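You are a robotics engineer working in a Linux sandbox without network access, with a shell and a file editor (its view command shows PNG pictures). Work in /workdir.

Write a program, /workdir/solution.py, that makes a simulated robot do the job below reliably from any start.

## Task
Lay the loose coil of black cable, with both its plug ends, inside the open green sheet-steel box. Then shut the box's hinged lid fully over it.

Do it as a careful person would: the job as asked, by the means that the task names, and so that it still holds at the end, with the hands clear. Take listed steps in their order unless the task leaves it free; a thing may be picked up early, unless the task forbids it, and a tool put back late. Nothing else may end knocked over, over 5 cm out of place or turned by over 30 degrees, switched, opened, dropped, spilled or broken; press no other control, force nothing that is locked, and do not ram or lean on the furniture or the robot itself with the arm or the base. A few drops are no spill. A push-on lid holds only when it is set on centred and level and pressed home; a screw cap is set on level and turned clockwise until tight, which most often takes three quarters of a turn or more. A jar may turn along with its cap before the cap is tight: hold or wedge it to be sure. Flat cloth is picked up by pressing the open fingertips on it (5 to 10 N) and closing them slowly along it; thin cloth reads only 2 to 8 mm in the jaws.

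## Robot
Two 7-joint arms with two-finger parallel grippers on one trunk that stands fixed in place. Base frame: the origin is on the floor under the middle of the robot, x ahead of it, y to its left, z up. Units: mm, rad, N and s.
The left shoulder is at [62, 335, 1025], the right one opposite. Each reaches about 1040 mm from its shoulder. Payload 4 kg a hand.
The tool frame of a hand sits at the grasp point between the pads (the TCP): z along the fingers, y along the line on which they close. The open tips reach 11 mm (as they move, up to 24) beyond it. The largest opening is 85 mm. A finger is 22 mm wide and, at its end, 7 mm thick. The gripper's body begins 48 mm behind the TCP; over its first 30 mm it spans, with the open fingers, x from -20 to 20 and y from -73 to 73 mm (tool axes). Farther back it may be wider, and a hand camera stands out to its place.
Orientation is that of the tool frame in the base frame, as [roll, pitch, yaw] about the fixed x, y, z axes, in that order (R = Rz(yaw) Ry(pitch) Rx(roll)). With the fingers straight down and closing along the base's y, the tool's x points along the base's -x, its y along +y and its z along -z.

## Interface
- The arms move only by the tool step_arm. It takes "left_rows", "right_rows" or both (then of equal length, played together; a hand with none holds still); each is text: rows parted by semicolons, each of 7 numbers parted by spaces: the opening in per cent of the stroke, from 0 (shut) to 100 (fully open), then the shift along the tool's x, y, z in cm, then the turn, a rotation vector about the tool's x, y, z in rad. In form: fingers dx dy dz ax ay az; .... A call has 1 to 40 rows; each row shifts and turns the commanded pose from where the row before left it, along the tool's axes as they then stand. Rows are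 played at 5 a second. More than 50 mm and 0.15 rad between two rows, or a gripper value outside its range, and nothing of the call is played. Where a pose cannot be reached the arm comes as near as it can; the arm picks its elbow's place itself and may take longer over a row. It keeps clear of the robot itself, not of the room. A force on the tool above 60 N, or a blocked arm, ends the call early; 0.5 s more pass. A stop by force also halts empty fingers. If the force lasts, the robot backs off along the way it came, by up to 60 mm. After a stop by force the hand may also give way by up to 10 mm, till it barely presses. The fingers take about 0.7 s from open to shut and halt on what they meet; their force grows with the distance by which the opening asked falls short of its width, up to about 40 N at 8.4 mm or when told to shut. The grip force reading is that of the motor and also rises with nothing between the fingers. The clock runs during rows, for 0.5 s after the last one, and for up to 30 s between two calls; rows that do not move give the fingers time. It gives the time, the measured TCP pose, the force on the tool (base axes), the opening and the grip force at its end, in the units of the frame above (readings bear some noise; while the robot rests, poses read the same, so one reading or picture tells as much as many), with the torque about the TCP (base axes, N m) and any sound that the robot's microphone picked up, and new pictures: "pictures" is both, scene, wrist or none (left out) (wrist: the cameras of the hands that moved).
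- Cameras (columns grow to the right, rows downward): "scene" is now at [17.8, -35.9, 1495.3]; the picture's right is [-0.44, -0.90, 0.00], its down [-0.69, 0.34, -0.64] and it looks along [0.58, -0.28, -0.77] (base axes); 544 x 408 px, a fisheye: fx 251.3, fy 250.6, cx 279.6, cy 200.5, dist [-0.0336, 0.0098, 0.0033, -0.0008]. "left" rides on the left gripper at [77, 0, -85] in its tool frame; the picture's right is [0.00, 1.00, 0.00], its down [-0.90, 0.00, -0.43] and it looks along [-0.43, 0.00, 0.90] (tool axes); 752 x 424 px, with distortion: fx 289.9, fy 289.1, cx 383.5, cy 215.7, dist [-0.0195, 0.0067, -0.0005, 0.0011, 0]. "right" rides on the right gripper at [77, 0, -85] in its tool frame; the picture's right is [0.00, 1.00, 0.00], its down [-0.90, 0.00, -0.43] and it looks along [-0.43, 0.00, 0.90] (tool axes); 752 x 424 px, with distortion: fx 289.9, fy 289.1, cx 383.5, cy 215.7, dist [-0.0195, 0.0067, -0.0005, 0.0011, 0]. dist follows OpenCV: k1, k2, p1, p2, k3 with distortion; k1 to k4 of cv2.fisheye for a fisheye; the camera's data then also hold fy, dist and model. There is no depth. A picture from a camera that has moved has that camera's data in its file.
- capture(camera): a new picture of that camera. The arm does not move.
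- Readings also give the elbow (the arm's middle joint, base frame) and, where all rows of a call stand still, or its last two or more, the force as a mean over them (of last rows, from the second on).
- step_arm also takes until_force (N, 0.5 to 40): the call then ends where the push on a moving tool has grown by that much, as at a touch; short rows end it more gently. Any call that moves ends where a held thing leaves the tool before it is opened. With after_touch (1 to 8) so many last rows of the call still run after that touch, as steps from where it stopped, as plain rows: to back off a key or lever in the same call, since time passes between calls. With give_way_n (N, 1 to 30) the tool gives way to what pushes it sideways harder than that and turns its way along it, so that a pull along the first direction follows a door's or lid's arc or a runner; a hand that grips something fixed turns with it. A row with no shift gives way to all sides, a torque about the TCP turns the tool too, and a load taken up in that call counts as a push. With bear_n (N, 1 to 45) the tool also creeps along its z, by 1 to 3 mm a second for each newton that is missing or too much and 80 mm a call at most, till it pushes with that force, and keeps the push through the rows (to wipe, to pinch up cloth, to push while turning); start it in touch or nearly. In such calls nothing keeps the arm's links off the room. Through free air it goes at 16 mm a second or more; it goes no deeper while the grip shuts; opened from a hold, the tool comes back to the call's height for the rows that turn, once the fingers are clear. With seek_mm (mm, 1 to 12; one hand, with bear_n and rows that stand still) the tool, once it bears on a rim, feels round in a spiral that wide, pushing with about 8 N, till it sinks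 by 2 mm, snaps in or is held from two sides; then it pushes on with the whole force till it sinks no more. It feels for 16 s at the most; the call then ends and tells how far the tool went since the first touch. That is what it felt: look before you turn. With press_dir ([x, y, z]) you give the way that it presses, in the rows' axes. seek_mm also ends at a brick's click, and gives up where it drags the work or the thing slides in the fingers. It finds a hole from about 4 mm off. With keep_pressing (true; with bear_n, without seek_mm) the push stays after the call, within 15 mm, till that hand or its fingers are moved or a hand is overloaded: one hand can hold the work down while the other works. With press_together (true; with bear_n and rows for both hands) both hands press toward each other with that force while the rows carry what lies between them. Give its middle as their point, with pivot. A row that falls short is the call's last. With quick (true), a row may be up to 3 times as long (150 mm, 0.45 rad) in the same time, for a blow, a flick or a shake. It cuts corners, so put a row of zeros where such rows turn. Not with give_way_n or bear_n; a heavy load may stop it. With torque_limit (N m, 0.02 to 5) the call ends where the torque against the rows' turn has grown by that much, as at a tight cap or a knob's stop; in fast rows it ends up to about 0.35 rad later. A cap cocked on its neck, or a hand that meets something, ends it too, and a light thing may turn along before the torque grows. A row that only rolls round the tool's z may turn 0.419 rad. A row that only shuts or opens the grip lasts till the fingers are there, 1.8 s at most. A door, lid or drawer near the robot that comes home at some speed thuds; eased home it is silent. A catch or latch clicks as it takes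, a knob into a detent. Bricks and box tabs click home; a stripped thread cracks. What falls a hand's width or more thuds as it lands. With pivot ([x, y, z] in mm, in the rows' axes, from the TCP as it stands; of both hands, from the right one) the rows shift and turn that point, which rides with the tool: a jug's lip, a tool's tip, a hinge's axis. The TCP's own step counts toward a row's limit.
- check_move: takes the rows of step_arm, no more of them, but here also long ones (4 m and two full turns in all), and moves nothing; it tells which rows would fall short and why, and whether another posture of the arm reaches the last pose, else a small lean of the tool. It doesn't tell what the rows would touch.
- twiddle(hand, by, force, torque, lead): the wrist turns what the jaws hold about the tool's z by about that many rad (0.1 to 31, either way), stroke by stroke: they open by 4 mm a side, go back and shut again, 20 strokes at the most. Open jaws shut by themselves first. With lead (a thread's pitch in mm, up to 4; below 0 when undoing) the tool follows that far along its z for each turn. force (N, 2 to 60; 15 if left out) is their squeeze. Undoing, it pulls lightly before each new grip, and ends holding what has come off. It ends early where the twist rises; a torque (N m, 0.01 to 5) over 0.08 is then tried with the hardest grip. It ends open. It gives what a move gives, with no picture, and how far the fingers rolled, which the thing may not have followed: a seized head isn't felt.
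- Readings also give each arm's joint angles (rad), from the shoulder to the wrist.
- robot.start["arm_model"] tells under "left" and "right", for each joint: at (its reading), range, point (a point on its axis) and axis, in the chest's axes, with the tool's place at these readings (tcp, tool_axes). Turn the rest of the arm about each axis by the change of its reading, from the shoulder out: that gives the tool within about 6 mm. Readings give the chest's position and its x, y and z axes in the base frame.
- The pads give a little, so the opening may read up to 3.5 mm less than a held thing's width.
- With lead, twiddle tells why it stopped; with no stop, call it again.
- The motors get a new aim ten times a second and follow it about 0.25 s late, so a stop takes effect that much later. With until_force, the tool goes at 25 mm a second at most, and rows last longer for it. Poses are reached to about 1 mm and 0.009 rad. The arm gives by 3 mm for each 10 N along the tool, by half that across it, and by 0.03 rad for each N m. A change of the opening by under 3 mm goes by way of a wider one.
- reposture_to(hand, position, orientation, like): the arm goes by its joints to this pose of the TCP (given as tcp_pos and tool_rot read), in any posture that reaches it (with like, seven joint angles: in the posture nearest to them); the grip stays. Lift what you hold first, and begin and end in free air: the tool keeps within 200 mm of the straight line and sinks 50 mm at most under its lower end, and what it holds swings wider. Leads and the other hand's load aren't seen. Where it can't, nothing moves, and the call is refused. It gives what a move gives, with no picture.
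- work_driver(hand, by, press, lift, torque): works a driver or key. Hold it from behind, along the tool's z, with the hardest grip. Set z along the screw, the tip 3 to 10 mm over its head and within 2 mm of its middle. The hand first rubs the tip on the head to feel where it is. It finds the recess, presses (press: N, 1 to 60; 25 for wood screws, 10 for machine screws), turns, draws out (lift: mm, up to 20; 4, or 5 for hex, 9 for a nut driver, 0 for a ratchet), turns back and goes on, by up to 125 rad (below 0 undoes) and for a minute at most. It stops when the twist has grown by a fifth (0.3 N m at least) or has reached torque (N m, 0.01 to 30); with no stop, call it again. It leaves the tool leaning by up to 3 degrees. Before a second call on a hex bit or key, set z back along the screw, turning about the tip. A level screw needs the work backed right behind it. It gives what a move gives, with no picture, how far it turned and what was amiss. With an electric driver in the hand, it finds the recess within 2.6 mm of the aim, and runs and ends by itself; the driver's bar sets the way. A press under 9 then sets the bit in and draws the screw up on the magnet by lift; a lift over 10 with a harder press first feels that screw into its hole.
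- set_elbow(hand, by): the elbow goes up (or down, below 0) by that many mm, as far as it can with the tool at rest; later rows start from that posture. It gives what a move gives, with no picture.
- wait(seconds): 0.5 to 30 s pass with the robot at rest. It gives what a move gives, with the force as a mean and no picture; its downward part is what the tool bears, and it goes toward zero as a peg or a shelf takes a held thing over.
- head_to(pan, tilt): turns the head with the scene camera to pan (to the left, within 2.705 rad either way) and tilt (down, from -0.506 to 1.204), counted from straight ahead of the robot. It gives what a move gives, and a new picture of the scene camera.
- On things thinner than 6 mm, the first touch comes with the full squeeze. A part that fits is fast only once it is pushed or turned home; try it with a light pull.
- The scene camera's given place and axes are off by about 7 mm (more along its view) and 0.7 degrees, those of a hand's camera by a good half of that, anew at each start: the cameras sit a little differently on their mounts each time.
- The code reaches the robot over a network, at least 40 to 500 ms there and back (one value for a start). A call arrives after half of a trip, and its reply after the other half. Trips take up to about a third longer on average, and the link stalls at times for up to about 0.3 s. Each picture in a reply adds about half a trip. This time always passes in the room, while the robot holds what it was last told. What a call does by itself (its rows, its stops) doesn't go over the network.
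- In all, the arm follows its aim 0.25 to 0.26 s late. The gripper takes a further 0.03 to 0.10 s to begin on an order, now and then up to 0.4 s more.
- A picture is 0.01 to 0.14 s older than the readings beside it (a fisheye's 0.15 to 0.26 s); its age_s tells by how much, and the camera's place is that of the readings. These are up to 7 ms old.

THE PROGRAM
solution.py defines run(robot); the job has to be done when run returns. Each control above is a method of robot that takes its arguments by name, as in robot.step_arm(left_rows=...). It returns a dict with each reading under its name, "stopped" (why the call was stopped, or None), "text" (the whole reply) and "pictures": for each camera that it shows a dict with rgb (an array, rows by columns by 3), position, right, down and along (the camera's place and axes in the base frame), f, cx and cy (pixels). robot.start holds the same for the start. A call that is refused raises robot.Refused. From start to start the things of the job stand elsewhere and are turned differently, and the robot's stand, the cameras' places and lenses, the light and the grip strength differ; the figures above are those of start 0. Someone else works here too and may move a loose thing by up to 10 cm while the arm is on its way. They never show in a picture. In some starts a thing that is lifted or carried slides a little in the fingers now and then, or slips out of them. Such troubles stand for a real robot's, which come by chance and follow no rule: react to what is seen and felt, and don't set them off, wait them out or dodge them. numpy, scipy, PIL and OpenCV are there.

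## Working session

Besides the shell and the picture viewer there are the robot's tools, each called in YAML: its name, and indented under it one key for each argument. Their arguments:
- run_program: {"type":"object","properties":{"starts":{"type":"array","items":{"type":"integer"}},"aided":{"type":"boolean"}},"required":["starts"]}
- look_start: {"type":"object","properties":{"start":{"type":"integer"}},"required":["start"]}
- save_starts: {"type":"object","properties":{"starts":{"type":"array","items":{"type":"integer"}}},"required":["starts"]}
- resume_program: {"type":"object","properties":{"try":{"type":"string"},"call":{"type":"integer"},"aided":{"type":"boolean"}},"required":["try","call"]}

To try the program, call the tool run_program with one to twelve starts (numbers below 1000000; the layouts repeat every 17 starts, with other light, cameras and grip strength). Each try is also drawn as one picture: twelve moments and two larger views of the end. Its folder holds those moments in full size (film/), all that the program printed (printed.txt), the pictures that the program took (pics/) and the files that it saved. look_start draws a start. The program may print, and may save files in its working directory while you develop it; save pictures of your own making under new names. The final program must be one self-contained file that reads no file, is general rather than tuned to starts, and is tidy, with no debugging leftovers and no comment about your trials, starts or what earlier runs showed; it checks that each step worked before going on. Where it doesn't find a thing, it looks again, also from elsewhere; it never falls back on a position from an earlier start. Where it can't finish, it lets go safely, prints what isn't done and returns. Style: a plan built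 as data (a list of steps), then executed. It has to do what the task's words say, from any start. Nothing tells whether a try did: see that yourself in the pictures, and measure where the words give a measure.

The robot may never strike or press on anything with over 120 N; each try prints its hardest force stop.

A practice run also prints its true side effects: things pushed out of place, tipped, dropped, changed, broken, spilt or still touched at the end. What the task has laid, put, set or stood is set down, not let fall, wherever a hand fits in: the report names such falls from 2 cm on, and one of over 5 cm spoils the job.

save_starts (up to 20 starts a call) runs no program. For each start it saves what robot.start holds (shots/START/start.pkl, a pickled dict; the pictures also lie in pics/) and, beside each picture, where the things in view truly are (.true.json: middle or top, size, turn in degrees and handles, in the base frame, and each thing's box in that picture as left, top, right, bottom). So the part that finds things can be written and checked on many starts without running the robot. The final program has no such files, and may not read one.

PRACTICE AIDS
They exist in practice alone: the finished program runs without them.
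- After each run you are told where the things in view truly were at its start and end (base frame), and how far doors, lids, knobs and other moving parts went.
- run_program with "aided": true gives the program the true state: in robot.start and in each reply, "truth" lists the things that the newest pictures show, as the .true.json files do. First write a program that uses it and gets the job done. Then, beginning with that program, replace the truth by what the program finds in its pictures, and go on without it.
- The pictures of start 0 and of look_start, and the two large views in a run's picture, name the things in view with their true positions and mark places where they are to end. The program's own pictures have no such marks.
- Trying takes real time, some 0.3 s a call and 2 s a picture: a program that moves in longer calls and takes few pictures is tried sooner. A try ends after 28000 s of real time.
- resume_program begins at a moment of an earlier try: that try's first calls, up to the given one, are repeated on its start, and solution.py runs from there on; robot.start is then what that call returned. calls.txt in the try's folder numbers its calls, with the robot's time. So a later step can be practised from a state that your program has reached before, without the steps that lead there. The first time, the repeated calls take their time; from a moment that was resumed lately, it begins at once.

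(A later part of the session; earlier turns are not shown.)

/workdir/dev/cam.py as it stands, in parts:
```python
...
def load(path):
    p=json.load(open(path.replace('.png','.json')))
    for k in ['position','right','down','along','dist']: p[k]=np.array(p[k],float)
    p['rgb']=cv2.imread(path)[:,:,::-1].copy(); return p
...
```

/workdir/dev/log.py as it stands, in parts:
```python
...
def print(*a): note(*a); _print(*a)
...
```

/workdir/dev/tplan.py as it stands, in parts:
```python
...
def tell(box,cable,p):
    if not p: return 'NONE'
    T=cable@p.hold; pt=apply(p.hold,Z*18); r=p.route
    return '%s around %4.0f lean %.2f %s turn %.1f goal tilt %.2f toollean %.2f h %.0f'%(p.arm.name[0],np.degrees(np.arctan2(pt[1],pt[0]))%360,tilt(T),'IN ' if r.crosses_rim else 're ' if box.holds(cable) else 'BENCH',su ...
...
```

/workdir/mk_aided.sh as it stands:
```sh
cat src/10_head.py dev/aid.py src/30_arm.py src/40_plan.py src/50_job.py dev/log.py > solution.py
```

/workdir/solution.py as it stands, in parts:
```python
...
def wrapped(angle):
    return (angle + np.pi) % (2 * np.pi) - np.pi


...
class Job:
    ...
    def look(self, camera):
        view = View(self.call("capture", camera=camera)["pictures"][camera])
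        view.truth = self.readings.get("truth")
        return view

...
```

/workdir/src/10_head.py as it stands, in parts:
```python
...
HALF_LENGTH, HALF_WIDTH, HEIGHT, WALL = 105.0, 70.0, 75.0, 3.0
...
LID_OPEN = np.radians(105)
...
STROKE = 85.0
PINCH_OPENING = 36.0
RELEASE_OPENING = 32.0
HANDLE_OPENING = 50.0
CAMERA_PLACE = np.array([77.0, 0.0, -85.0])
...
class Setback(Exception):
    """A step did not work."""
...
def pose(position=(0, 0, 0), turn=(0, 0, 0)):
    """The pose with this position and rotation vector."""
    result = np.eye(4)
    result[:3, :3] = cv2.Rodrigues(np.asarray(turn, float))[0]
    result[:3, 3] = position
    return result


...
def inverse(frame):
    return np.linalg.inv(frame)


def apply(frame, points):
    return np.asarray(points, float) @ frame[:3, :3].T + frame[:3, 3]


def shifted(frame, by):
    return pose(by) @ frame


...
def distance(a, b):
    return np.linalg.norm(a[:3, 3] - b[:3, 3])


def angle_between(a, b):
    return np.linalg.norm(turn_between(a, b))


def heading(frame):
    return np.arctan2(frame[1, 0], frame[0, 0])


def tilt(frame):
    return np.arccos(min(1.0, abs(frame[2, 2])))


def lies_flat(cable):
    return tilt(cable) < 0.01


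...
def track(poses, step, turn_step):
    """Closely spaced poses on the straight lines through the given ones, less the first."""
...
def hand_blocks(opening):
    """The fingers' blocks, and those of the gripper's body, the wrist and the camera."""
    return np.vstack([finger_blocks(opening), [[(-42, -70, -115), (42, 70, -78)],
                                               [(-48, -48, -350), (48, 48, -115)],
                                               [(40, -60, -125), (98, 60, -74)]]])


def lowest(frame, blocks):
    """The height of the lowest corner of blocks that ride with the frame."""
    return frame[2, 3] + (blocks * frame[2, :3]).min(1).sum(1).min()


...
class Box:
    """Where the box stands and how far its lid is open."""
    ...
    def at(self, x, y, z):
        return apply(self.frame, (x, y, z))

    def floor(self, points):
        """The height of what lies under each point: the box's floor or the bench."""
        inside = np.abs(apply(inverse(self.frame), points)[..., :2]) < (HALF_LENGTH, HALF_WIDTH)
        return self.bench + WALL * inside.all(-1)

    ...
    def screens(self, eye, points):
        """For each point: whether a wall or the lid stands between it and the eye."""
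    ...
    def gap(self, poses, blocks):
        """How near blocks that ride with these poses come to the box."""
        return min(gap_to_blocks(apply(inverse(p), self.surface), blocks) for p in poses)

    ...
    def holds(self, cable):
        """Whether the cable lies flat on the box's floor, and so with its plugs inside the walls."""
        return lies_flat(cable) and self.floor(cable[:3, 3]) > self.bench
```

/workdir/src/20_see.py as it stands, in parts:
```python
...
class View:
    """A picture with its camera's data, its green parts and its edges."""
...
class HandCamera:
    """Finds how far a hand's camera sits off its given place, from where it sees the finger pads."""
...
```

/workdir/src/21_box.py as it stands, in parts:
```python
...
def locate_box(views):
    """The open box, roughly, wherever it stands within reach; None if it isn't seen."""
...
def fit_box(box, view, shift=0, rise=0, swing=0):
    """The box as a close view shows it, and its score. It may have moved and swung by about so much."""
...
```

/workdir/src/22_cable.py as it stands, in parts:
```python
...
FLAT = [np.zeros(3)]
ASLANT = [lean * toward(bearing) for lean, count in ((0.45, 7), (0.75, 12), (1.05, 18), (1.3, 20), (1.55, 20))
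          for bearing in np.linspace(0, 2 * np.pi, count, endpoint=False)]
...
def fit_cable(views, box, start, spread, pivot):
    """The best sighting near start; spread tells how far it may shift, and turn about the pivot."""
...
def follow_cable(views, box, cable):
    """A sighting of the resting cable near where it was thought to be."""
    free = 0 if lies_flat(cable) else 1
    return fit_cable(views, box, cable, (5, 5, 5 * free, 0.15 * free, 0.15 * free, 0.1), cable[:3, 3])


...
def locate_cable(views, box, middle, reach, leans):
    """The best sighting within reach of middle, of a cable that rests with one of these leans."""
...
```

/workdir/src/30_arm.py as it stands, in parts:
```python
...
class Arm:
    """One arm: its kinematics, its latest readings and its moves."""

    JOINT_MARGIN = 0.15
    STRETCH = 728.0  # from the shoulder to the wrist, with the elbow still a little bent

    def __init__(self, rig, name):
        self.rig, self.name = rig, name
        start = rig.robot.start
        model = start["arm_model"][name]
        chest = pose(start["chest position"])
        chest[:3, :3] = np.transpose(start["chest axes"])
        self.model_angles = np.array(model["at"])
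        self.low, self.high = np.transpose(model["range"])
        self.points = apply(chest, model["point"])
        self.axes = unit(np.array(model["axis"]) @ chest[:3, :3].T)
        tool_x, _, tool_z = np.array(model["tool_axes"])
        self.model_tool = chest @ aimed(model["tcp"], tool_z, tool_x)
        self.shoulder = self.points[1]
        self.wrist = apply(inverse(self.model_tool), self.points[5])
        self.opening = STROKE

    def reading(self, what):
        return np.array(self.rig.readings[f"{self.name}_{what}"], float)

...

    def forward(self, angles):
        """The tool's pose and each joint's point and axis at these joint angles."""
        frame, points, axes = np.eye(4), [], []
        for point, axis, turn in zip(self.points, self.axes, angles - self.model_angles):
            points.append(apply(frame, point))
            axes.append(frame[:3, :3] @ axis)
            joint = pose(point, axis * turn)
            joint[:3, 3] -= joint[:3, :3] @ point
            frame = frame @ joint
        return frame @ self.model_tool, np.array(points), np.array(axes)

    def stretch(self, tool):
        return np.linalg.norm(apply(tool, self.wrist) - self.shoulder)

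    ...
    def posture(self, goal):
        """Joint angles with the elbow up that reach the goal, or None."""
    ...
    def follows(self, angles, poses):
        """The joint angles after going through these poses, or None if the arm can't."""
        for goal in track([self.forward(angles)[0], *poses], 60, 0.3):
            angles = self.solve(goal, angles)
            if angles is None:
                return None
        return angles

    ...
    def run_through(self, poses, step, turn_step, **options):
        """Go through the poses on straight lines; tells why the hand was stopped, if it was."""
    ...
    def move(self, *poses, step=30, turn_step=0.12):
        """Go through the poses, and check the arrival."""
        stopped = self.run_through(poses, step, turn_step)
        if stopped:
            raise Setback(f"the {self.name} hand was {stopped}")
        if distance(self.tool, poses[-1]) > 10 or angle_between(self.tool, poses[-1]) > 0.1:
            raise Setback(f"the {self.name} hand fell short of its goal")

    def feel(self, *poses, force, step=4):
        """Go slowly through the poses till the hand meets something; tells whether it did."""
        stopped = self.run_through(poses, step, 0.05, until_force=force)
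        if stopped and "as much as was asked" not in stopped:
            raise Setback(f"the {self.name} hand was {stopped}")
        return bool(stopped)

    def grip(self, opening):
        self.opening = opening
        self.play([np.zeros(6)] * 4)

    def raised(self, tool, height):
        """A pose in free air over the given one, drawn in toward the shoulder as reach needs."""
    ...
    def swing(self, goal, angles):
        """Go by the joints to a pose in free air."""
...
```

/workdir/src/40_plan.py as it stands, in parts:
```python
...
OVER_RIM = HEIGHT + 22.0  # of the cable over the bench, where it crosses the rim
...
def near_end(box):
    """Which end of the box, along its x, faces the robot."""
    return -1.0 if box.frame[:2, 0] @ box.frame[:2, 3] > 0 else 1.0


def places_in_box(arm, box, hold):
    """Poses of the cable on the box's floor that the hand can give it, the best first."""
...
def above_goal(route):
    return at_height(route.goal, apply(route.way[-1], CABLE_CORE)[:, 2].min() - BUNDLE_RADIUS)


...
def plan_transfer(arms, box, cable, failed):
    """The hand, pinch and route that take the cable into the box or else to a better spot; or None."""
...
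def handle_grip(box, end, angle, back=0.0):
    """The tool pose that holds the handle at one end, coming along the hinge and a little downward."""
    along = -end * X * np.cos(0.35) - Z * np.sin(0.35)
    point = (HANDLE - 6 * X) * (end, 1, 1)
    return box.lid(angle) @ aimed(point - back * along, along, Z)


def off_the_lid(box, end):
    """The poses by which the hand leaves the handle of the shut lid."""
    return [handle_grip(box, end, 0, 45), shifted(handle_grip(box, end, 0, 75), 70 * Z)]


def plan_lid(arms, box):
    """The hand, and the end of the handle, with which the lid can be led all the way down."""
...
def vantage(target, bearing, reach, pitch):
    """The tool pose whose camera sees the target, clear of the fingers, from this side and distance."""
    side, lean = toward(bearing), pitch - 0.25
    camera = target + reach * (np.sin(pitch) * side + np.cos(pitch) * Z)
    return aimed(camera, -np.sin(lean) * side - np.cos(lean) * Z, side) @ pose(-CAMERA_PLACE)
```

```bash
cd /workdir; cp src/50_job.py /tmp/50_job_old.py
python - <<'E'
import re
p='src/30_arm.py'; s=open(p).read()
s=s.replace('''    """One arm: its kinematics, its latest readings and its moves."""''','''    """One arm: its kinematics, its latest readings, its camera and its moves."""''')
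s=s.replace('''        self.opening = STROKE

    def reading''','''        self.opening = STROKE
        self.camera = HandCamera()

    def reading''')
s=s.replace('''    def forward(self, angles):''','''    def look(self):
        return self.camera.view(self.rig.picture(self.name), self.tool, self.width)

    def forward(self, angles):''')
s=s.rstrip('\n')+'''


class Rig:
    """The robot as a whole: its calls, and the travel of its empty hands around the box."""

    FREE_AIR = 340.0  # over the bench

    def __init__(self, robot):
        self.robot = robot
        self.readings = dict(robot.start)
        self.arms = [Arm(self, "right"), Arm(self, "left")]
        self.arm = self.arms[0]  # the one at work
        self.box = None

    def call(self, control, **arguments):
        try:
            reply = getattr(self.robot, control)(**arguments)
        except self.robot.Refused as why:
            raise Setback(f"{control} was refused: {why}") from why
        self.readings.update(reply)
        return reply

    def picture(self, camera):
        return self.call("capture", camera=camera)["pictures"][camera]

    def rise(self, arm):
        """Take the hand up into free air."""
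        height = self.box.bench + self.FREE_AIR
        straight_up = [shifted(arm.tool, Z * by) for by in range(0, int(height - arm.tool[2, 3]), 10)]
        reachable = [tool for tool in straight_up if arm.stretch(tool) < arm.STRETCH - 8]
        goal = arm.raised(arm.tool, height)
        if distance(arm.tool, goal) > 15:
            arm.move(*reachable[-1:], goal)

    def park(self, arm):
        """Swing the arm out to its own side."""
        bearing = 0.5 * np.sign(arm.shoulder[1]) * arm.axes[0, 2]
        angles = np.array([bearing, 0.1, 0, 1.45, 0, 1.59, np.clip(arm.angles[6], -2.7, 2.7)])
        goal = arm.forward(angles)[0]
        if distance(arm.tool, goal) > 40:
            self.rise(arm)
            arm.swing(goal, angles)

    def travel(self, arm, goal, opening):
        """Bring an empty hand to a pose that it can reach, with the other one out of its way."""
        self.park(next(other for other in self.arms if other is not arm))
        self.arm = arm
        angles, straight = arm.posture(goal), arm.follows(arm.angles, [goal])
        low_and_far = distance(arm.tool, goal) > 150 and max(arm.tool[2, 3], goal[2, 3]) < self.box.bench + 190
        if (straight is None or np.abs(straight - angles).max() > 1.0 or low_and_far
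                or self.box.gap(track([arm.tool, goal], 30, 0.2), hand_blocks(STROKE)) < 15):
            self.rise(arm)
            ready = arm.raised(goal, self.box.bench + self.FREE_AIR)
            ready_angles = arm.follows(angles, [ready])
            arm.swing(ready, angles if ready_angles is None else ready_angles)
        arm.opening = opening
        arm.move(goal)

    def look_at(self, target, reach, pitch, bearings):
        """A hand camera's view of the target from whichever of these sides is easiest; None if none can be had."""
        box, hand = self.box, hand_blocks(STROKE)
        for lower in (0, 0.15, 0.3):
            options = []
            for arm, bearing in product(self.arms, bearings):
                goal = vantage(target, bearing, reach, pitch + lower)
                angles = arm.posture(goal)
                if (angles is not None and box.gap([goal], hand) > 25 and lowest(goal, hand) > box.bench + 100
                        and not box.screens(apply(goal, CAMERA_PLACE), target)):
                    options.append((np.abs(angles - arm.angles).sum() + 3 * (arm is not self.arm), arm, goal))
            if options:
                _, arm, goal = min(options, key=lambda option: option[0])
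                self.travel(arm, goal, STROKE)
                return arm.look()
        return None


'''
open(p,'w').write(s)

p='src/22_cable.py'; s=open(p).read()
s=s.rstrip('\n')+'''


def plain_cable(view, box):
    """The cable, if this view alone shows it lying flat with its plugs; else None."""
    sighting = locate_cable([view], box, box.at(0, 0, 0), 600, FLAT)
    return sighting.cable if sighting.coil > 0.46 and sighting.plugs > 0.3 else None


def awkward_cable(views, box, spot):
    """The cable near the spot, be it part hidden or propped up, if the views agree on it; else None."""
    flat, aslant = locate_cable(views, box, spot, 250, FLAT), locate_cable(views, box, spot, 120, ASLANT)
    sighting = flat if 1.15 * flat.score > aslant.score else aslant
    return sighting.cable if sighting.score > 0.45 else None


'''
open(p,'w').write(s)
E
cat > src/50_job.py <<'E'

# ---------------------------------------------------------------- the job

# Where to look for the cable: how far from the box's middle toward its near end, and toward its hinge.
SEARCH_SPOTS = [(280, 40), (HALF_LENGTH, 0), (0, -20), (450, 0), (280, 250), (100, -250), (-250, -100)]


class Job(Rig):
    """What is known of the things, and the steps of the job."""

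    def __init__(self, robot):
        super().__init__(robot)
        self.cable = None  # its pose, as last known
        self.cable_views = []  # the views that show how a propped-up cable rests
        self.laid = False  # whether it has been set down since it was last picked up
        self.pinches_tried = []
        self.hold = self.route = self.handle_end = None
        self.trail = []  # the hand's poses since it began to take hold of something

    # ---- means

    def search_cable(self):
        """One look for the cable after another, each giving its pose or None."""
        box, self.cable_views = self.box, []
        spots = [box.at(near_end(box) * along, across, 30) for along, across in SEARCH_SPOTS]
        looks = [(spot, from_all_sides) for from_all_sides in (False, True) for spot in spots]
        if self.cable is not None:
            looks.insert(0, (np.r_[self.cable[:2, 3], box.bench + 30], True))
        yield plain_cable(self.arm.look(), box)
        for spot, from_all_sides in looks:
            facing = np.arctan2(-spot[1], -spot[0])
            top = self.look_at(spot, 300, 0.25, facing + np.arange(-3, 4) * 0.5)
            yield top and plain_cable(top, box)
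            if top and from_all_sides:
                sides = [self.look_at(spot, 300, 0.65, facing + side + np.array([-0.2, 0, 0.2]))
                         for side in (-1.1, 0, 1.1)]
                self.cable_views = [top, *filter(None, sides)]
                yield awkward_cable(self.cable_views, box, spot)

    def confirm_cable(self, tolerance):
        """See that the cable still lies where it was found, and place it more exactly."""
        earlier = [] if lies_flat(self.cable) else self.cable_views
        sighting = follow_cable([*earlier, self.arm.look()], self.box, self.cable)
        if (sighting.coil < 0.33 or distance(sighting.cable, self.cable) > tolerance
                or angle_between(sighting.cable, self.cable) > 0.25):
            raise Setback("the cable no longer lies where it was seen")
        self.cable = sighting.cable

    def check_grip(self, thing, least, most):
        if not least < self.arm.width < most:
            raise Setback(f"the {thing} is not in the fingers")

    def lead(self, *poses, force=None):
        """Move the hand with what it holds; with a force, only till it touches, telling whether it did."""
        self.trail += poses
        try:
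            return self.arm.feel(*poses, force=force) if force else self.arm.move(*poses, step=20, turn_step=0.1)
        finally:
            if self.hold is not None:
                self.cable = self.arm.tool @ inverse(self.hold)

    def let_go(self):
        """Take what the hand holds back the way it came, release it there, and draw the hand back."""
        arm, way = self.arm, self.trail[:1] + track(self.trail, 10, 0.05)
        self.trail, self.hold = [], None
        if way and arm.opening == 0:
            if arm.width > 4:
                here = np.argmin([distance(arm.tool, p) + 100 * angle_between(arm.tool, p) for p in way])
                arm.run_through(way[here::-1], 20, 0.1, until_force=10)
            arm.grip(RELEASE_OPENING)
        if way:
            arm.run_through([arm.tool @ pose(-60 * Z)], 20, 0.1)

    def stowed(self):
        return self.laid and self.box.holds(self.cable)

    # ---- steps

    def find_box(self):
        if self.box:
            self.clear_hands()
        rough = locate_box([View(self.picture("scene")), *(arm.look() for arm in self.arms)])
        for pan in (0, -0.9, 0.9):
            rough = rough or locate_box([View(self.call("head_to", pan=pan, tilt=0.8)["pictures"]["scene"])])
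        if not rough:
            raise Setback("the open box is not to be seen")
        self.box = rough
        view = self.look_at(rough.at(0, 0, 60), 330, 0.45, heading(rough.frame) - np.pi / 2 + np.array([-0.4, 0, 0.4]))
        box, score = fit_box(rough, view, shift=25, rise=20) if view else (None, 0)
        if score < 0.35:
            raise Setback("a close look does not show the box")
        self.box = box

    def find_cable(self):
        cable = next((found for found in self.search_cable() if found is not None), None)
        if cable is None:
            raise Setback("the cable is not to be seen")
        self.cable = cable

    def reach_for_cable(self):
        box = self.box
        transfer = plan_transfer(self.arms, box, self.cable, self.pinches_tried)
        tried_inside = sum(box.floor(tool[:3, 3]) > box.bench for tool in self.pinches_tried)
        if box.holds(self.cable) and (transfer is None or tried_inside >= 3):
            print("The cable fell into the box and can't be laid anew; it is left as it lies.")
            self.laid = True
            return
        if transfer is None:
            raise Setback("neither hand can pinch the cable where it lies")
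        self.pinches_tried.append(self.cable @ transfer.hold)
        self.travel(transfer.arm, transfer.hover, PINCH_OPENING)
        self.confirm_cable(tolerance=15)
        self.hold, self.route = transfer.hold, transfer.route

    def pinch_cable(self):
        arm = self.arm
        self.trail = [arm.tool]
        arm.move(*(self.cable @ self.hold @ pose(-back * Z) for back in (45, 25)))
        self.confirm_cable(tolerance=6)
        tool = self.cable @ self.hold
        self.laid = False
        if arm.feel(tool @ pose(9 * lies_flat(self.cable) * Z), force=4):
            if apply(inverse(tool), arm.tool[:3, 3])[2] < -7:
                raise Setback("a finger came down on something")
            arm.move(arm.tool @ pose(-TIP_SWING * Z))
        self.trail, self.hold = [arm.tool], inverse(self.cable) @ arm.tool
        arm.grip(0)
        self.check_grip("cable", 9, 24)

    def lift_cable(self):
        self.lead(shifted(self.arm.tool, Z * (self.route.way[0][2, 3] - self.cable[2, 3])))
        self.check_grip("cable", 9, 24)

    def carry_cable(self):
        self.lead(*(cable @ self.hold for cable in self.route.way))
        self.check_grip("cable", 9, 24)

    def aim_into_box(self):
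        """Before the rim: see where the box is and how the cable hangs, and choose its place anew."""
        if not self.route.crosses_rim:
            return
        arm, view = self.arm, self.arm.look()
        if fit_box(self.box, view, shift=4)[1] < 0.2:
            raise Setback("the box no longer stands where it was seen")
        sighting = fit_cable([view], self.box, self.cable, (3, 3, 2, 0.05, 0.05, 0.1), apply(arm.tool, 18 * Z))
        if sighting.coil < 0.3:
            raise Setback("the cable has shifted in the fingers")
        self.hold = inverse(sighting.cable) @ arm.tool
        places = places_in_box(arm, self.box, self.hold)
        goal = min(places, key=lambda place: angle_between(place, self.route.goal), default=self.route.goal)
        self.route = self.route._replace(goal=goal)

    def set_cable_down(self):
        arm, goal = self.arm, self.route.goal @ self.hold
        if not self.lead(above_goal(self.route) @ self.hold, shifted(goal, -15 * Z), force=3):
            raise Setback("the cable did not come to rest")
        self.check_grip("cable", 9, 24)
        if distance(arm.tool, goal) > 15:
            raise Setback("the cable met something on its way down")
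        arm.move(shifted(arm.tool, 10 * np.sin(tilt(arm.tool)) * Z))
        arm.grip(RELEASE_OPENING)
        self.laid = True
        drawn_back = arm.tool @ pose(-30 * Z)
        arm.move(drawn_back, shifted(drawn_back, Z * (OVER_RIM - 30)))
        self.trail, self.hold = [], None

    def check_cable(self):
        self.find_cable()
        if not self.box.holds(self.cable):
            raise Setback("it is not in the box yet")

    def reach_for_handle(self):
        arm, self.handle_end = plan_lid(self.arms, self.box)
        self.travel(arm, self.handle(self.box.angle, 160), HANDLE_OPENING)
        for back in (80, 30):
            box, score = fit_box(self.box, arm.look(), shift=6, rise=4, swing=0.02)
            if score < 0.3:
                raise Setback("the box no longer stands as it was seen")
            self.box, self.trail = box, [arm.tool]
            arm.move(self.handle(box.angle, back))

    def handle(self, angle, back=0):
        return handle_grip(self.box, self.handle_end, angle, back)

    def grip_handle(self):
        if self.arm.feel(self.handle(self.box.angle), force=4):
            raise Setback("the hand met something on its way to the handle")
        self.trail = [self.arm.tool]
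        self.arm.grip(0)
        self.check_grip("handle", 4, 13)

    def ease_lid_down(self):
        nearly_shut = min(0.17, self.box.angle)
        self.lead(*map(self.handle, np.linspace(self.box.angle, nearly_shut, 35)))
        self.check_grip("handle", 4, 13)
        if not self.lead(*map(self.handle, np.arange(nearly_shut, -0.1, -0.005)), force=5):
            raise Setback("the lid did not come to rest")
        if self.arm.tool[2, 3] > self.handle(0)[2, 3] + 8:
            raise Setback("something holds the lid up")
        self.arm.grip(RELEASE_OPENING)
        self.arm.move(*off_the_lid(self.box, self.handle_end))
        self.trail = []

    def check_lid(self):
        box = self.box
        from_end = heading(box.frame) + np.pi * (near_end(box) < 0)
        view = self.look_at(box.at(0, 0, HEIGHT), 300, 0.7, from_end + np.array([-0.3, 0, 0.3]))
        if not view:
            raise Setback("no hand can look at the lid")
        box, score = max((fit_box(Box(*box.values[:4], angle), view, shift=6, rise=3, swing=0.1)
                          for angle in np.linspace(0, LID_OPEN, 8)), key=lambda fit: fit[1])
        if score < 0.3:
            raise Setback("a close look does not show the box")
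        self.box = box
        if box.angle > 0.05:
            raise Setback(f"it stands open by {np.degrees(box.angle):.0f} degrees")

    def clear_hands(self):
        self.park(self.arm)
        for arm in self.arms:
            self.park(arm)


# After a setback the job goes on from the step named by back_to. A step is left out where its unless holds.
Step = namedtuple("Step", "what action back_to unless", defaults=[lambda job: False])

PLAN = [
    Step("find the box", Job.find_box, back_to=Job.find_box),
    Step("find the cable", Job.find_cable, back_to=Job.find_box),
    Step("reach for the cable", Job.reach_for_cable, back_to=Job.find_cable, unless=Job.stowed),
    Step("pinch the coil", Job.pinch_cable, back_to=Job.find_cable, unless=Job.stowed),
    Step("lift the cable", Job.lift_cable, back_to=Job.find_cable, unless=Job.stowed),
    Step("carry the cable", Job.carry_cable, back_to=Job.find_cable, unless=Job.stowed),
    Step("aim the cable into the box", Job.aim_into_box, back_to=Job.find_box, unless=Job.stowed),
    Step("set the cable down", Job.set_cable_down, back_to=Job.find_cable, unless=Job.stowed),
    Step("see the whole cable inside the box", Job.check_cable, back_to=Job.find_cable),
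    Step("reach for the lid's handle", Job.reach_for_handle, back_to=Job.find_box),
    Step("grip the handle", Job.grip_handle, back_to=Job.check_lid),
    Step("ease the lid down", Job.ease_lid_down, back_to=Job.check_lid),
    Step("see the lid shut", Job.check_lid, back_to=Job.reach_for_handle),
    Step("take the hands clear", Job.clear_hands, back_to=Job.clear_hands),
]
TRIES = 8  # for each step


def run(robot):
    job, failures, index = Job(robot), Counter(), 0
    actions = [step.action for step in PLAN]
    while index < len(PLAN):
        step = PLAN[index]
        try:
            if not step.unless(job):
                step.action(job)
            index += 1
        except Setback as why:
            print(f"Could not {step.what}: {why}.")
            job.let_go()
            failures[step] += 1
            if failures[step] == TRIES:
                print("Not done: " + "; ".join(rest.what for rest in PLAN[index:]) + ".")
                return
            index = actions.index(step.back_to)
    print("The cable lies in the box and the lid is shut.")
E
python - <<'E'
import json,glob,collections
H=collections.defaultdict(list)
for s in range(17):
    for c in ['scene','left','right']:
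        for t in json.load(open(f'/workdir/shots/{s}/pics/000_{c}.true.json'))['things']:
            p=t.get('top') or t.get('centre'); H[t['name']].append((s,p,t.get('size')))
for k,v in H.items(): print(k,len(v),v[0],max(x[1][2] for x in v if x[1]) if any(x[1] for x in v) else None)
E
```

```text
coiled cable 51 (0, [500.0, 92.0, 787.0], [112.0, 69.0, 14.0]) 787.0
steel battery box 66 (0, [693.0, -156.0, 783.0], [196.0, 126.0]) 817.0
battery box lid 51 (0, [759.0, -89.0, 927.0], None) 927.0
orange left-turning propeller 3 (4, [725.0, 89.0, 783.0], [101.0, 111.0, 7.0]) 783.0
```

```bash
cd /workdir; python - <<'E'
p='src/50_job.py'; s=open(p).read()
s=s.replace('''        self.trail += poses
        try:
            return self.arm.feel(*poses, force=force) if force else self.arm.move(*poses, step=20, turn_step=0.1)
        finally:
            if self.hold is not None:
                self.cable = self.arm.tool @ inverse(self.hold)
''','''        self.trail += poses
        return self.arm.feel(*poses, force=force) if force else self.arm.move(*poses, step=20, turn_step=0.1)
''')
s=s.replace('''        self.trail, self.hold = [], None
        if way and arm.opening == 0:''','''        if way and arm.opening == 0:''')
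s=s.replace('''            arm.grip(RELEASE_OPENING)
        if way:
            arm.run_through([arm.tool @ pose(-60 * Z)], 20, 0.1)
''','''            arm.grip(RELEASE_OPENING)
        self.leave_off()
        if way:
            arm.run_through([arm.tool @ pose(-60 * Z)], 20, 0.1)

    def leave_off(self):
        """Note that the hand is empty, and where it has left the cable if it had that."""
        if self.hold is not None:
            self.cable = self.arm.tool @ inverse(self.hold)
        self.trail, self.hold = [], None
''')
s=s.replace('''        sighting = fit_cable([view], self.box, self.cable, (3, 3, 2, 0.05, 0.05, 0.1), apply(arm.tool, 18 * Z))
''','''        sighting = fit_cable([view], self.box, arm.tool @ inverse(self.hold), (3, 3, 2, 0.05, 0.05, 0.1),
                             pivot=apply(arm.tool, 18 * Z))
''')
s=s.replace('''        arm.move(drawn_back, shifted(drawn_back, Z * (OVER_RIM - 30)))
        self.trail, self.hold = [], None
''','''        arm.move(drawn_back, shifted(drawn_back, Z * (OVER_RIM - 30)))
        self.leave_off()
''')
s=s.replace('''        self.arm.move(*off_the_lid(self.box, self.handle_end))
        self.trail = []
''','''        self.arm.move(*off_the_lid(self.box, self.handle_end))
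        self.leave_off()
''')
open(p,'w').write(s)
E
cat > dev/log.py <<'E'
# ---- development only: log every call, and keep pictures with their readings
import pickle as _pk, time as _time
np.set_printoptions(precision=1,suppress=True,linewidth=200)
_call=Job.call; _shots=[]; _log=open('log.txt','w'); _print=print; _T={}
def note(*a): _print(*a,file=_log,flush=True)
def print(*a): note(*a); _print(*a)
def _logged(self,control,**kw):
    import sys
    r=_call(self,control,**kw); R=self.readings
    f=sys._getframe(1); who=[]
    while f and f.f_code.co_name!='run': who.append(f.f_code.co_name); f=f.f_back
    h='left' if 'left_rows' in kw else 'right' if 'right_rows' in kw else kw.get('hand')
    self.n=getattr(self,'n',0)+1
    if h: note('%3d %6.1f %s %s %s w%.1f F%s q%s %s %s'%(self.n,R['t'],who[-1],h[0],R[h+'_tcp_pos'],R[h+'_width'],R[h+'_wrist_force'],np.array(R[h+'_joint angles']),(r['stopped'] or '').split(';')[0][:90],[l[:100] for l in r['text'].split('\n') if l.startswith('heard') or 'reach' in l] or ''))
    if 'heard' in r['text']: _print(self.n,who[-1],[l for l in r['text'].split('\n') if l.startswith('heard')])
    for c,p in r.get('pictures',{}).items():
        T={}
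        for t in r.get('truth',[]):
            if t['name'] in('coiled cable','steel battery box','battery box lid'): T.setdefault(t['name'],{}).update(t)
        _T.update(T)
        k=T.get('coiled cable'); b=T.get('steel battery box'); l=T.get('battery box lid')
        note('%3d        %s PIC %s'%(self.n,who[-1],c),k and (k['centre'],k['yaw'],k['tilt']),b and (b.get('centre') or b.get('top'),b['yaw']),l and l['now'])
        q=dict(p); q['png']=cv2.imencode('.png',q.pop('rgb'))[1]
        _shots.append(dict(n=self.n,step=who[-1],camera=c,pic=q,truth=T,hold=self.hold,box=None if self.box is None else self.box.values,readings={a:b for a,b in R.items() if a not in('pictures','truth','text','arm_model')}))
    return r
Job.call=_logged
_depth=[0]
def _wrap(name,tell):
    f=globals()[name]
    def g(*a,**k):
        t0=_time.process_time(); _depth[0]+=1
        try: r=f(*a,**k)
        finally: _depth[0]-=1
        if not _depth[0]: note('      >',name,tell(r,*a) if r is not None else None,'%.1fs'%(_time.process_time()-t0))
        return r
    globals()[name]=g
def _tc(g,*a):
    t=_T.get('coiled cable'); c=apply(g.cable,19.5*X)
    return 'score %.2f coil %.2f plugs %.2f at %s yaw %.0f tilt %.0f'%(*g[:3],c,np.degrees(heading(g.cable)),np.degrees(tilt(g.cable)))+(' ERR %s %.0f'%(c-t['centre'],np.degrees(wrapped(heading(g.cable)-np.radians(t['yaw'])))) if t else '')
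def _tb(b,*a):
    t=_T.get('steel battery box')
    return '%s yaw %.1f lid %.1f'%(b.values[:3],*np.degrees(b.values[3:]))+(' ERR %s'%(b.values[:3]-[*(t.get('centre') or t['top'])[:2],780]) if t else '')
def _tp(p,arms,box,cable,*a):
    pt=apply(p.hold,Z*18); r=p.route
    return '%s around %.0f lean %.2f %s turn %.1f goal tilt %.2f'%(p.arm.name,np.degrees(np.arctan2(pt[1],pt[0]))%360,tilt(cable@p.hold),'IN' if r.crosses_rim else 'AGAIN' if box.holds(cable) else 'BENCH',sum(map(angle_between,r.way,r.way[1:])),tilt(r.goal))
for _n in ('fit_cable','follow_cable','locate_cable'): _wrap(_n,_tc)
_wrap('locate_box',_tb); _wrap('fit_box',lambda r,*a:'score %.2f '%r[1]+_tb(r[0])); _wrap('plan_transfer',_tp)
_run=run
def run(robot):
    try: _run(robot)
    finally: _pk.dump(_shots,open('shots.pkl','wb'))
E
cat > mk.sh <<'E'
#!/bin/sh
cd /workdir; cat src/*.py "$@" > solution.py; python -m pyflakes solution.py 2>/dev/null; python -c "import ast;ast.parse(open('solution.py').read())"; wc -l solution.py
E
chmod +x mk.sh; rm -f mk_aided.sh; ./mk.sh dev/log.py
```

```text
1293 solution.py
```

run_program:
  starts: [0,1]
  aided: true

```text
start 0: the program ran to its end; ended at 268 s after 98 calls; force stops 0; side effects: none; picture: runs/011_start0/film.png
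truly, at the start (base frame, mm): coiled cable middle [500.0, 92.0, 787.0], turned -135.0 degrees; steel battery box top [693.0, -156.0, 783.0], turned -45.0 degrees; battery box lid middle [759.0, -89.0, 927.0], turned to 105.0 degrees (shut 0.0, open 105.0)
truly, at the end (base frame, mm): battery box lid middle [694.0, -158.0, 859.0], turned to -0.0 degrees (shut 0.0, open 105.0)
truly, parts that move: battery box lid turns from 0 (shut) to 105 (open) degrees: 105 at the start, 0 to 105 on the way, -0 at the end; transmitter model wheel turns from 0 (shut) to 360 (open) degrees: -0 at the start, -0 to -0 on the way, -0 at the end; pitch stick turns from 0 (shut) to 24 (open) degrees: -0.1 at the start, -0.1 to -0.1 on the way, -0.1 at the end; roll stick turns from 0 (shut) to 22 (open) degrees: -0 at the start, -0 to -0 on the way, -0 at the end; yaw stick turns from 0 (shut) to 22 (open) degrees: -0 at the start, -0 to -0 on the way, -0 at the end
Could not see the whole cable inside the box: it is not in the box yet.
Could not see the whole cable inside the box: it is not in the box yet.
Could not carry the cable: the right hand was stopped in row 11 (right hand): the held thing left the tool; the commanded pose is now the measured one.
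Could not lift the cable: the cable is not in the fingers.
The cable lies in the box and the lid is shut.

start 1: the program ran to its end; ended at 217 s after 69 calls; force stops 0; side effects: none; picture: runs/011_start1/film.png
truly, at the start (base frame, mm): coiled cable middle [514.0, 169.0, 787.0], turned -92.0 degrees; steel battery box top [658.0, -120.0, 783.0], turned -45.0 degrees; battery box lid middle [724.0, -54.0, 927.0], turned to 105.0 degrees (shut 0.0, open 105.0); steel battery box middle [658.0, -120.0, 817.0], turned -45.0 degrees
truly, at the end (base frame, mm): battery box lid middle [658.0, -121.0, 859.0], turned to -0.0 degrees (shut 0.0, open 105.0)
truly, parts that move: battery box lid turns from 0 (shut) to 105 (open) degrees: 105 at the start, -0 to 105 on the way, -0 at the end
Could not pinch the coil: the cable no longer lies where it was seen.
Could not lift the cable: the cable is not in the fingers.
The cable lies in the box and the lid is shut.
```

```bash
cd /workdir; cut -c1-210 runs/011_start0/log.txt | sed 's/ q\[[^]]*\]//'
```

```text
  1        find_box PIC scene ([500.0, 92.0, 787.0], -135.0, 0) ([693.0, -156.0, 783.0], -45.0) 105.0
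  2        find_box PIC right ([500.0, 92.0, 787.0], -135.0, 0) ([693.0, -156.0, 783.0], -45.0) 105.0
  3        find_box PIC left ([500.0, 92.0, 787.0], -135.0, 0) ([693.0, -156.0, 783.0], -45.0) 105.0
      > locate_box [ 697.  -153.8  775.7] yaw 316.0 lid 105.0 ERR [ 4.   2.2 -4.3] 2.1s
  4    8.3 find_box l [373.4, 500.5, 1140.6] w85.3 F[-0.7, -0.2, 0.5]  
  5   22.4 find_box r [608.5, -210.3, 1115.4] w85.1 F[-0.3, 0.0, -0.6]  
  6   23.7 find_box r [679.0, -202.0, 1063.3] w85.1 F[0.8, 1.0, -0.8]  
  7        find_box PIC right ([500.0, 92.0, 787.0], -135.0, 0) ([693.0, -156.0, 817.0], -45.0) 105.0
      > fit_box score 0.59 [ 694.9 -156.7  775.5] yaw 315.8 lid 105.0 ERR [ 1.9 -0.7 -4.5] 0.7s
  8        find_cable PIC right ([500.0, 92.0, 787.0], -135.0, 0) ([693.0, -156.0, 817.0], -45.0) 105.0
      > locate_cable score 1.14 coil 0.74 plugs 0.55 at [502.8  91.2 782.5] yaw -121 tilt 0 ERR [ 2.8 -0.8 -4.5] 14 1.3s
      > plan_transfer right around 180 lean 0.00 BENCH turn 0.0 goal tilt 0.00 3.0s
  9   34.4 reach_for_cable r [527.8, 132.8, 877.9] w36.5 F[-0.7, -0.7, -0.3]  
 10        reach_for_cable PIC right ([500.0, 92.0, 787.0], -135.0, 0) ([693.0, -156.0, 817.0], -45.0) 105.0
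      > follow_cable score 1.13 coil 0.81 plugs 0.40 at [502.6  90.6 782.5] yaw -127 tilt 0 ERR [ 2.6 -1.4 -4.5] 8 0.4s
 11   37.4 pinch_cable r [531.1, 130.4, 826.7] w36.5 F[0.9, 0.4, -1.0]  
 12        pinch_cable PIC right ([500.0, 92.0, 787.0], -135.0, 0) ([693.0, -156.0, 817.0], -45.0) 105.0
      > follow_cable score 0.99 coil 0.76 plugs 0.30 at [500.5  89.8 782.5] yaw -125 tilt 0 ERR [ 0.5 -2.2 -4.5] 10 0.4s
 13   41.6 pinch_cable r [529.9, 131.2, 803.0] w36.5 F[0.8, 0.0, 0.3] stopped in row 8 (right hand): the force on the tool changed by as much as was asked 
 14   42.4 pinch_cable r [529.8, 131.3, 805.1] w36.5 F[-0.6, 0.2, 1.0]  
 15   44.2 pinch_cable r [529.8, 131.4, 805.1] w13.6 F[0.0, -0.4, -0.5]  
 16   45.2 lift_cable r [529.6, 130.9, 830.5] w13.6 F[-0.1, -0.1, -0.3]  
 17   46.8 carry_cable r [527.9, 76.2, 829.7] w13.6 F[0.6, 0.2, -0.9]  
 18   49.3 set_cable_down r [527.7, 76.2, 805.0] w13.6 F[0.4, 0.7, 0.3] stopped in row 10 (right hand): the force on the tool changed by as much as was asked 
 19   50.1 set_cable_down r [527.7, 76.2, 805.0] w13.6 F[0.1, -0.1, 0.1]  
 20   52.1 set_cable_down r [527.7, 76.2, 805.0] w32.4 F[0.4, -0.2, -0.4]  
 21   53.7 set_cable_down r [528.4, 75.5, 901.6] w32.4 F[0.0, 0.6, -0.4]  
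 22        check_cable PIC right ([501.0, 35.0, 787.0], -129.0, 0) ([693.0, -156.0, 817.0], -45.0) 105.0
      > locate_cable score 1.28 coil 0.81 plugs 0.58 at [499.5  34.3 782.5] yaw -130 tilt 0 ERR [-1.5 -0.7 -4.5] -1 1.0s
Could not see the whole cable inside the box: it is not in the box yet.
 23        find_cable PIC right ([501.0, 35.0, 787.0], -129.0, 0) ([693.0, -156.0, 817.0], -45.0) 105.0
      > locate_cable score 1.20 coil 0.83 plugs 0.44 at [501.7  34.1 782.5] yaw -128 tilt 0 ERR [ 0.7 -0.9 -4.5] 1 1.1s
      > plan_transfer right around 180 lean 0.00 BENCH turn 0.0 goal tilt 0.00 3.0s
 24   62.4 reach_for_cable r [531.4, 73.3, 876.0] w36.2 F[0.2, -0.4, -0.2]  
 25        reach_for_cable PIC right ([501.0, 35.0, 787.0], -129.0, 0) ([693.0, -156.0, 817.0], -45.0) 105.0
      > follow_cable score 1.14 coil 0.82 plugs 0.39 at [504.2  33.  782.5] yaw -120 tilt 0 ERR [ 3.2 -2.  -4.5] 9 0.4s
 26   65.2 pinch_cable r [528.9, 74.7, 826.0] w36.2 F[-0.4, 0.9, 0.5]  
 27        pinch_cable PIC right ([501.0, 35.0, 787.0], -129.0, 0) ([693.0, -156.0, 817.0], -45.0) 105.0
      > follow_cable score 0.98 coil 0.74 plugs 0.33 at [503.   33.2 782.5] yaw -119 tilt 0 ERR [ 2.  -1.8 -4.5] 10 0.4s
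 28   69.1 pinch_cable r [527.2, 76.6, 802.6] w36.2 F[-0.1, -0.1, 1.3] stopped in row 8 (right hand): the force on the tool changed by as much as was asked 
 29   69.9 pinch_cable r [526.8, 76.6, 805.4] w36.2 F[0.3, 0.6, -0.2]  
 30   72.1 pinch_cable r [526.8, 76.6, 805.6] w13.9 F[1.4, 0.1, -0.6]  
 31   73.1 lift_cable r [526.7, 76.5, 829.7] w13.2 F[0.6, 0.1, -1.2]  
 32   74.5 carry_cable r [529.5, 72.7, 830.6] w13.2 F[-0.4, 0.2, 0.5]  
 33   77.1 set_cable_down r [530.7, 74.1, 805.7] w13.2 F[0.5, -0.6, 1.7] stopped in row 10 (right hand): the force on the tool changed by as much as was asked 
 34   77.9 set_cable_down r [530.6, 74.0, 805.7] w13.2 F[-0.3, -0.1, 0.9]  
 35   79.7 set_cable_down r [530.6, 74.0, 805.7] w32.3 F[-0.6, -0.5, 0.1]  
 36   81.3 set_cable_down r [530.2, 72.8, 903.2] w31.8 F[0.1, 0.3, 0.1]  
 37        check_cable PIC right ([499.0, 37.0, 787.0], -138.0, 0) ([693.0, -156.0, 817.0], -45.0) 105.0
      > locate_cable score 1.28 coil 0.80 plugs 0.60 at [498.3  35.9 782.5] yaw -139 tilt 0 ERR [-0.7 -1.1 -4.5] -1 1.5s
Could not see the whole cable inside the box: it is not in the box yet.
 38        find_cable PIC right ([499.0, 37.0, 787.0], -138.0, 0) ([693.0, -156.0, 817.0], -45.0) 105.0
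      > locate_cable score 1.29 coil 0.81 plugs 0.60 at [498.2  36.1 782.5] yaw -139 tilt 0 ERR [-0.8 -0.9 -4.5] -1 1.3s
      > plan_transfer right around 165 lean 0.00 IN turn 1.2 goal tilt 0.00 2.5s
 39   90.9 reach_for_cable r [539.5, 62.3, 874.5] w36.4 F[0.1, 0.3, -0.4]  
 40        reach_for_cable PIC right ([499.0, 37.0, 787.0], -138.0, 0) ([693.0, -156.0, 817.0], -45.0) 105.0
      > follow_cable score 1.24 coil 0.82 plugs 0.52 at [498.4  37.3 782.5] yaw -139 tilt 0 ERR [-0.6  0.3 -4.5] -1 0.4s
 41   93.8 pinch_cable r [539.9, 62.8, 825.6] w36.2 F[0.3, 1.0, 0.7]  
 42        pinch_cable PIC right ([499.0, 37.0, 787.0], -138.0, 0) ([693.0, -156.0, 817.0], -45.0) 105.0
      > follow_cable score 1.15 coil 0.72 plugs 0.61 at [496.4  36.2 782.5] yaw -140 tilt 0 ERR [-2.6 -0.8 -4.5] -2 0.3s
 43   97.7 pinch_cable r [538.7, 62.3, 803.1] w36.2 F[-0.3, 0.0, 0.4] stopped in row 9 (right hand): the force on the tool changed by as much as was asked 
 44   98.5 pinch_cable r [538.9, 62.6, 805.1] w36.6 F[0.7, 0.3, 0.8]  
 45  100.3 pinch_cable r [538.9, 62.6, 804.9] w12.5 F[0.8, 0.1, 0.4]  
 46  101.3 lift_cable r [539.1, 61.8, 831.1] w12.5 F[0.4, 0.1, -0.6]  
 47  104.0 carry_cable r [570.7, 3.2, 829.7] w0.0 F[0.5, 0.1, 0.0] stopped in row 11 (right hand): the held thing left the tool 
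Could not carry the cable: the right hand was stopped in row 11 (right hand): the held thing left the tool; the commanded pose is now the measured one.
 48  105.8 let_go r [570.6, 3.3, 829.7] w31.9 F[-0.3, 0.1, 0.2]  
 49  107.2 let_go r [571.6, 3.1, 889.8] w31.9 F[0.5, -1.0, -0.3]  
 50        find_cable PIC right ([512.0, 20.0, 787.0], -154.0, 0) ([693.0, -156.0, 817.0], -45.0) 105.0
      > locate_cable score 1.27 coil 0.79 plugs 0.60 at [511.1  20.3 782.5] yaw -155 tilt 0 ERR [-0.9  0.3 -4.5] -1 1.4s
      > plan_transfer right around 180 lean 0.00 IN turn 1.2 goal tilt 0.00 2.2s
 51  114.0 reach_for_cable r [554.6, 41.8, 876.1] w36.0 F[-0.6, 0.2, -0.5]  
 52        reach_for_cable PIC right ([512.0, 20.0, 787.0], -154.0, 0) ([693.0, -156.0, 817.0], -45.0) 105.0
      > follow_cable score 1.30 coil 0.81 plugs 0.60 at [510.7  19.9 782.5] yaw -155 tilt 0 ERR [-1.3 -0.1 -4.5] -1 0.5s
 53  117.2 pinch_cable r [555.4, 40.5, 825.5] w36.0 F[-1.0, -0.4, -0.7]  
 54        pinch_cable PIC right ([512.0, 20.0, 787.0], -154.0, 0) ([693.0, -156.0, 817.0], -45.0) 105.0
      > follow_cable score 1.15 coil 0.72 plugs 0.61 at [508.5  19.2 782.5] yaw -155 tilt 0 ERR [-3.5 -0.8 -4.5] -1 0.5s
 55  121.5 pinch_cable r [552.8, 40.4, 802.8] w36.0 F[-1.1, -0.3, 0.3] stopped in row 9 (right hand): the force on the tool changed by as much as was asked 
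 56  122.3 pinch_cable r [553.0, 40.4, 805.1] w36.0 F[-0.7, -0.2, -0.1]  
 57  124.1 pinch_cable r [553.1, 40.4, 805.1] w14.3 F[0.0, -0.5, -0.1]  
 58  125.1 lift_cable r [553.1, 40.8, 831.5] w0.0 F[0.7, 0.6, 0.4]  
Could not lift the cable: the cable is not in the fingers.
 59  126.9 let_go r [552.7, 40.3, 831.0] w32.1 F[0.0, 0.5, -0.6]  
 60  128.3 let_go r [553.2, 39.6, 890.5] w32.1 F[0.1, 0.4, -0.4]  
 61        find_cable PIC right ([508.0, 18.0, 787.0], -152.0, 0) ([693.0, -156.0, 817.0], -45.0) 105.0
      > locate_cable score 1.28 coil 0.80 plugs 0.60 at [507.   18.1 782.5] yaw -153 tilt 0 ERR [-1.   0.1 -4.5] -1 1.5s
      > plan_transfer right around 180 lean 0.00 IN turn 4.4 goal tilt 0.00 2.9s
 62  136.7 reach_for_cable r [480.2, -13.0, 1115.6] w32.1 F[1.2, -0.1, 0.1]  
 63  146.6 reach_for_cable r [479.2, -14.3, 1115.2] w32.1 F[0.6, -0.4, 0.5]  
 64  149.0 reach_for_cable r [550.8, 41.4, 876.1] w36.1 F[0.0, -0.4, 1.1]  
 65        reach_for_cable PIC right ([508.0, 18.0, 787.0], -152.0, 0) ([693.0, -156.0, 817.0], -45.0) 105.0
      > follow_cable score 1.14 coil 0.71 plugs 0.60 at [505.   13.6 782.5] yaw -151 tilt 0 ERR [-3.  -4.4 -4.5] 1 0.4s
 66  152.2 pinch_cable r [548.0, 36.2, 825.5] w36.1 F[0.6, 0.2, 1.2]  
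 67        pinch_cable PIC right ([508.0, 18.0, 787.0], -152.0, 0) ([693.0, -156.0, 817.0], -45.0) 105.0
      > follow_cable score 0.92 coil 0.58 plugs 0.60 at [505.9  10.7 782.5] yaw -153 tilt 0 ERR [-2.1 -7.3 -4.5] -1 0.4s
 68  156.4 pinch_cable r [549.2, 33.4, 803.0] w36.1 F[-1.0, -1.2, 1.7] stopped in row 9 (right hand): the force on the tool changed by as much as was asked 
 69  157.2 pinch_cable r [549.2, 33.7, 805.1] w36.1 F[0.1, -0.7, 0.7]  
 70  159.0 pinch_cable r [549.2, 33.7, 805.0] w13.6 F[0.6, -0.1, 0.2]  
 71  160.0 lift_cable r [549.2, 33.5, 831.2] w13.6 F[-1.2, -1.0, -0.5]  
 72  168.8 carry_cable r [500.8, 13.1, 829.1] w13.6 F[-0.6, -0.7, -0.6]  
 73  171.2 carry_cable r [525.2, 5.2, 901.6] w13.6 F[0.3, -0.1, -0.7]  
 74        aim_into_box PIC right ([562.0, -27.0, 883.0], -35.0, 0) ([693.0, -156.0, 817.0], -45.0) 105.0
      > fit_box score 0.33 [ 695.1 -159.1  775.5] yaw 315.9 lid 105.0 ERR [ 2.1 -3.1 -4.5] 0.7s
      > fit_cable score 0.87 coil 0.54 plugs 0.61 at [565.1 -27.  882.4] yaw -37 tilt 4 ERR [ 3.1 -0.  -0.6] -2 0.3s
 75  181.5 set_cable_down r [638.1, -101.8, 900.2] w13.6 F[-0.8, 0.5, 0.3]  
 76  189.2 set_cable_down r [667.9, -131.2, 811.6] w13.6 F[-0.1, -0.5, -0.1] stopped in row 36 (right hand): the force on the tool changed by as much as was asked 
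 77  190.0 set_cable_down r [666.9, -131.1, 812.4] w13.6 F[-0.1, -0.1, 0.1]  
 78  191.6 set_cable_down r [667.0, -131.1, 812.5] w32.4 F[-0.1, 0.1, -2.0]  
 79  193.2 set_cable_down r [668.5, -130.9, 909.9] w32.4 F[-0.2, -0.9, -0.5]  
 80        check_cable PIC right ([702.0, -165.0, 791.0], -37.0, 0) ([693.0, -156.0, 817.0], -45.0) 105.0
      > locate_cable score 1.09 coil 0.78 plugs 0.40 at [ 703.7 -165.   785.5] yaw -42 tilt 0 ERR [ 1.7 -0.  -5.5] -5 0.9s
 81  197.8 reach_for_handle r [546.4, -172.9, 1114.6] w32.4 F[0.4, -0.5, -0.5]  
 82  201.8 reach_for_handle r [374.1, -499.9, 1140.3] w32.4 F[-0.4, 0.0, -0.3]  
 83  216.9 reach_for_handle l [690.6, 103.1, 1115.9] w85.3 F[0.0, -0.4, 0.0]  
 84  218.8 reach_for_handle l [689.2, 103.6, 942.1] w50.5 F[0.8, 0.6, 0.3]  
 85        reach_for_handle PIC left ([702.0, -165.0, 791.0], -37.0, 0) ([693.0, -156.0, 817.0], -45.0) 105.0
      > fit_box score 0.56 [ 693.7 -158.9  780.8] yaw 315.2 lid 105.7 ERR [ 0.7 -2.9  0.8] 0.8s
 86  222.2 reach_for_handle l [728.0, 29.2, 953.9] w50.5 F[-0.5, 0.4, 0.0]  
 87        reach_for_handle PIC left ([702.0, -165.0, 791.0], -37.0, 0) ([693.0, -156.0, 817.0], -45.0) 105.0
      > fit_box score 0.50 [ 693.8 -157.7  780.2] yaw 315.6 lid 105.4 ERR [ 0.8 -1.7  0.2] 0.7s
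 88  225.4 reach_for_handle l [748.1, -13.1, 958.2] w50.5 F[0.3, 0.3, -0.4]  
 89  227.6 grip_handle l [761.1, -40.2, 962.6] w50.5 F[0.0, 0.2, 0.9]  
 90  230.3 grip_handle l [761.5, -39.4, 961.8] w8.1 F[-1.0, -1.1, 0.0]  
 91  238.0 ease_lid_down l [643.2, -163.1, 907.8] w8.1 F[-1.5, -1.1, -0.7]  
 92  246.7 ease_lid_down l [640.5, -165.2, 885.1] w8.1 F[0.3, -0.3, -1.4] stopped in row 40 (left hand): the force on the tool changed by as much as was asked 
 93  249.3 ease_lid_down l [640.6, -165.2, 884.3] w32.3 F[0.2, 0.4, -0.2]  
 94  250.9 ease_lid_down l [586.0, -116.9, 980.4] w32.3 F[-0.4, 0.5, 0.6]  
 95  256.6 check_lid l [653.4, -81.5, 1042.3] w85.1 F[0.6, -1.2, -0.5]  
 96        check_lid PIC left ([705.0, -166.0, 791.0], -36.0, 0) ([696.0, -157.0, 817.0], -45.0) -0.0
      > fit_box score 0.62 [ 696.5 -152.5  786.7] yaw 316.0 lid -2.0 ERR [0.5 4.5 6.7] 0.6s
      > fit_box score 0.62 [ 696.5 -151.6  787.6] yaw 315.8 lid -1.8 ERR [0.5 5.4 7.6] 0.6s
      > fit_box score 0.62 [ 696.5 -152.4  786.7] yaw 316.0 lid -2.0 ERR [0.5 4.6 6.7] 0.5s
      > fit_box score 0.47 [ 696.8 -152.7  787.4] yaw 314.9 lid 101.4 ERR [0.8 4.3 7.4] 0.5s
      > fit_box score 0.43 [ 697.  -150.8  788.8] yaw 315.8 lid 52.9 ERR [1.  6.2 8.8] 0.5s
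      > fit_box score 0.47 [ 696.9 -152.5  787.5] yaw 314.9 lid 101.4 ERR [0.9 4.5 7.5] 0.5s
      > fit_box score 0.47 [ 696.8 -152.6  787.6] yaw 314.9 lid 101.4 ERR [0.8 4.4 7.6] 0.5s
      > fit_box score 0.47 [ 696.8 -152.7  787.5] yaw 314.9 lid 101.4 ERR [0.8 4.3 7.5] 0.5s
 97  263.8 clear_hands l [601.1, -51.6, 1127.0] w85.1 F[0.2, -0.6, 0.2]  
 98  267.9 clear_hands l [373.4, 499.7, 1140.7] w85.1 F[0.2, 0.5, 0.2]  
The cable lies in the box and the lid is shut.
```

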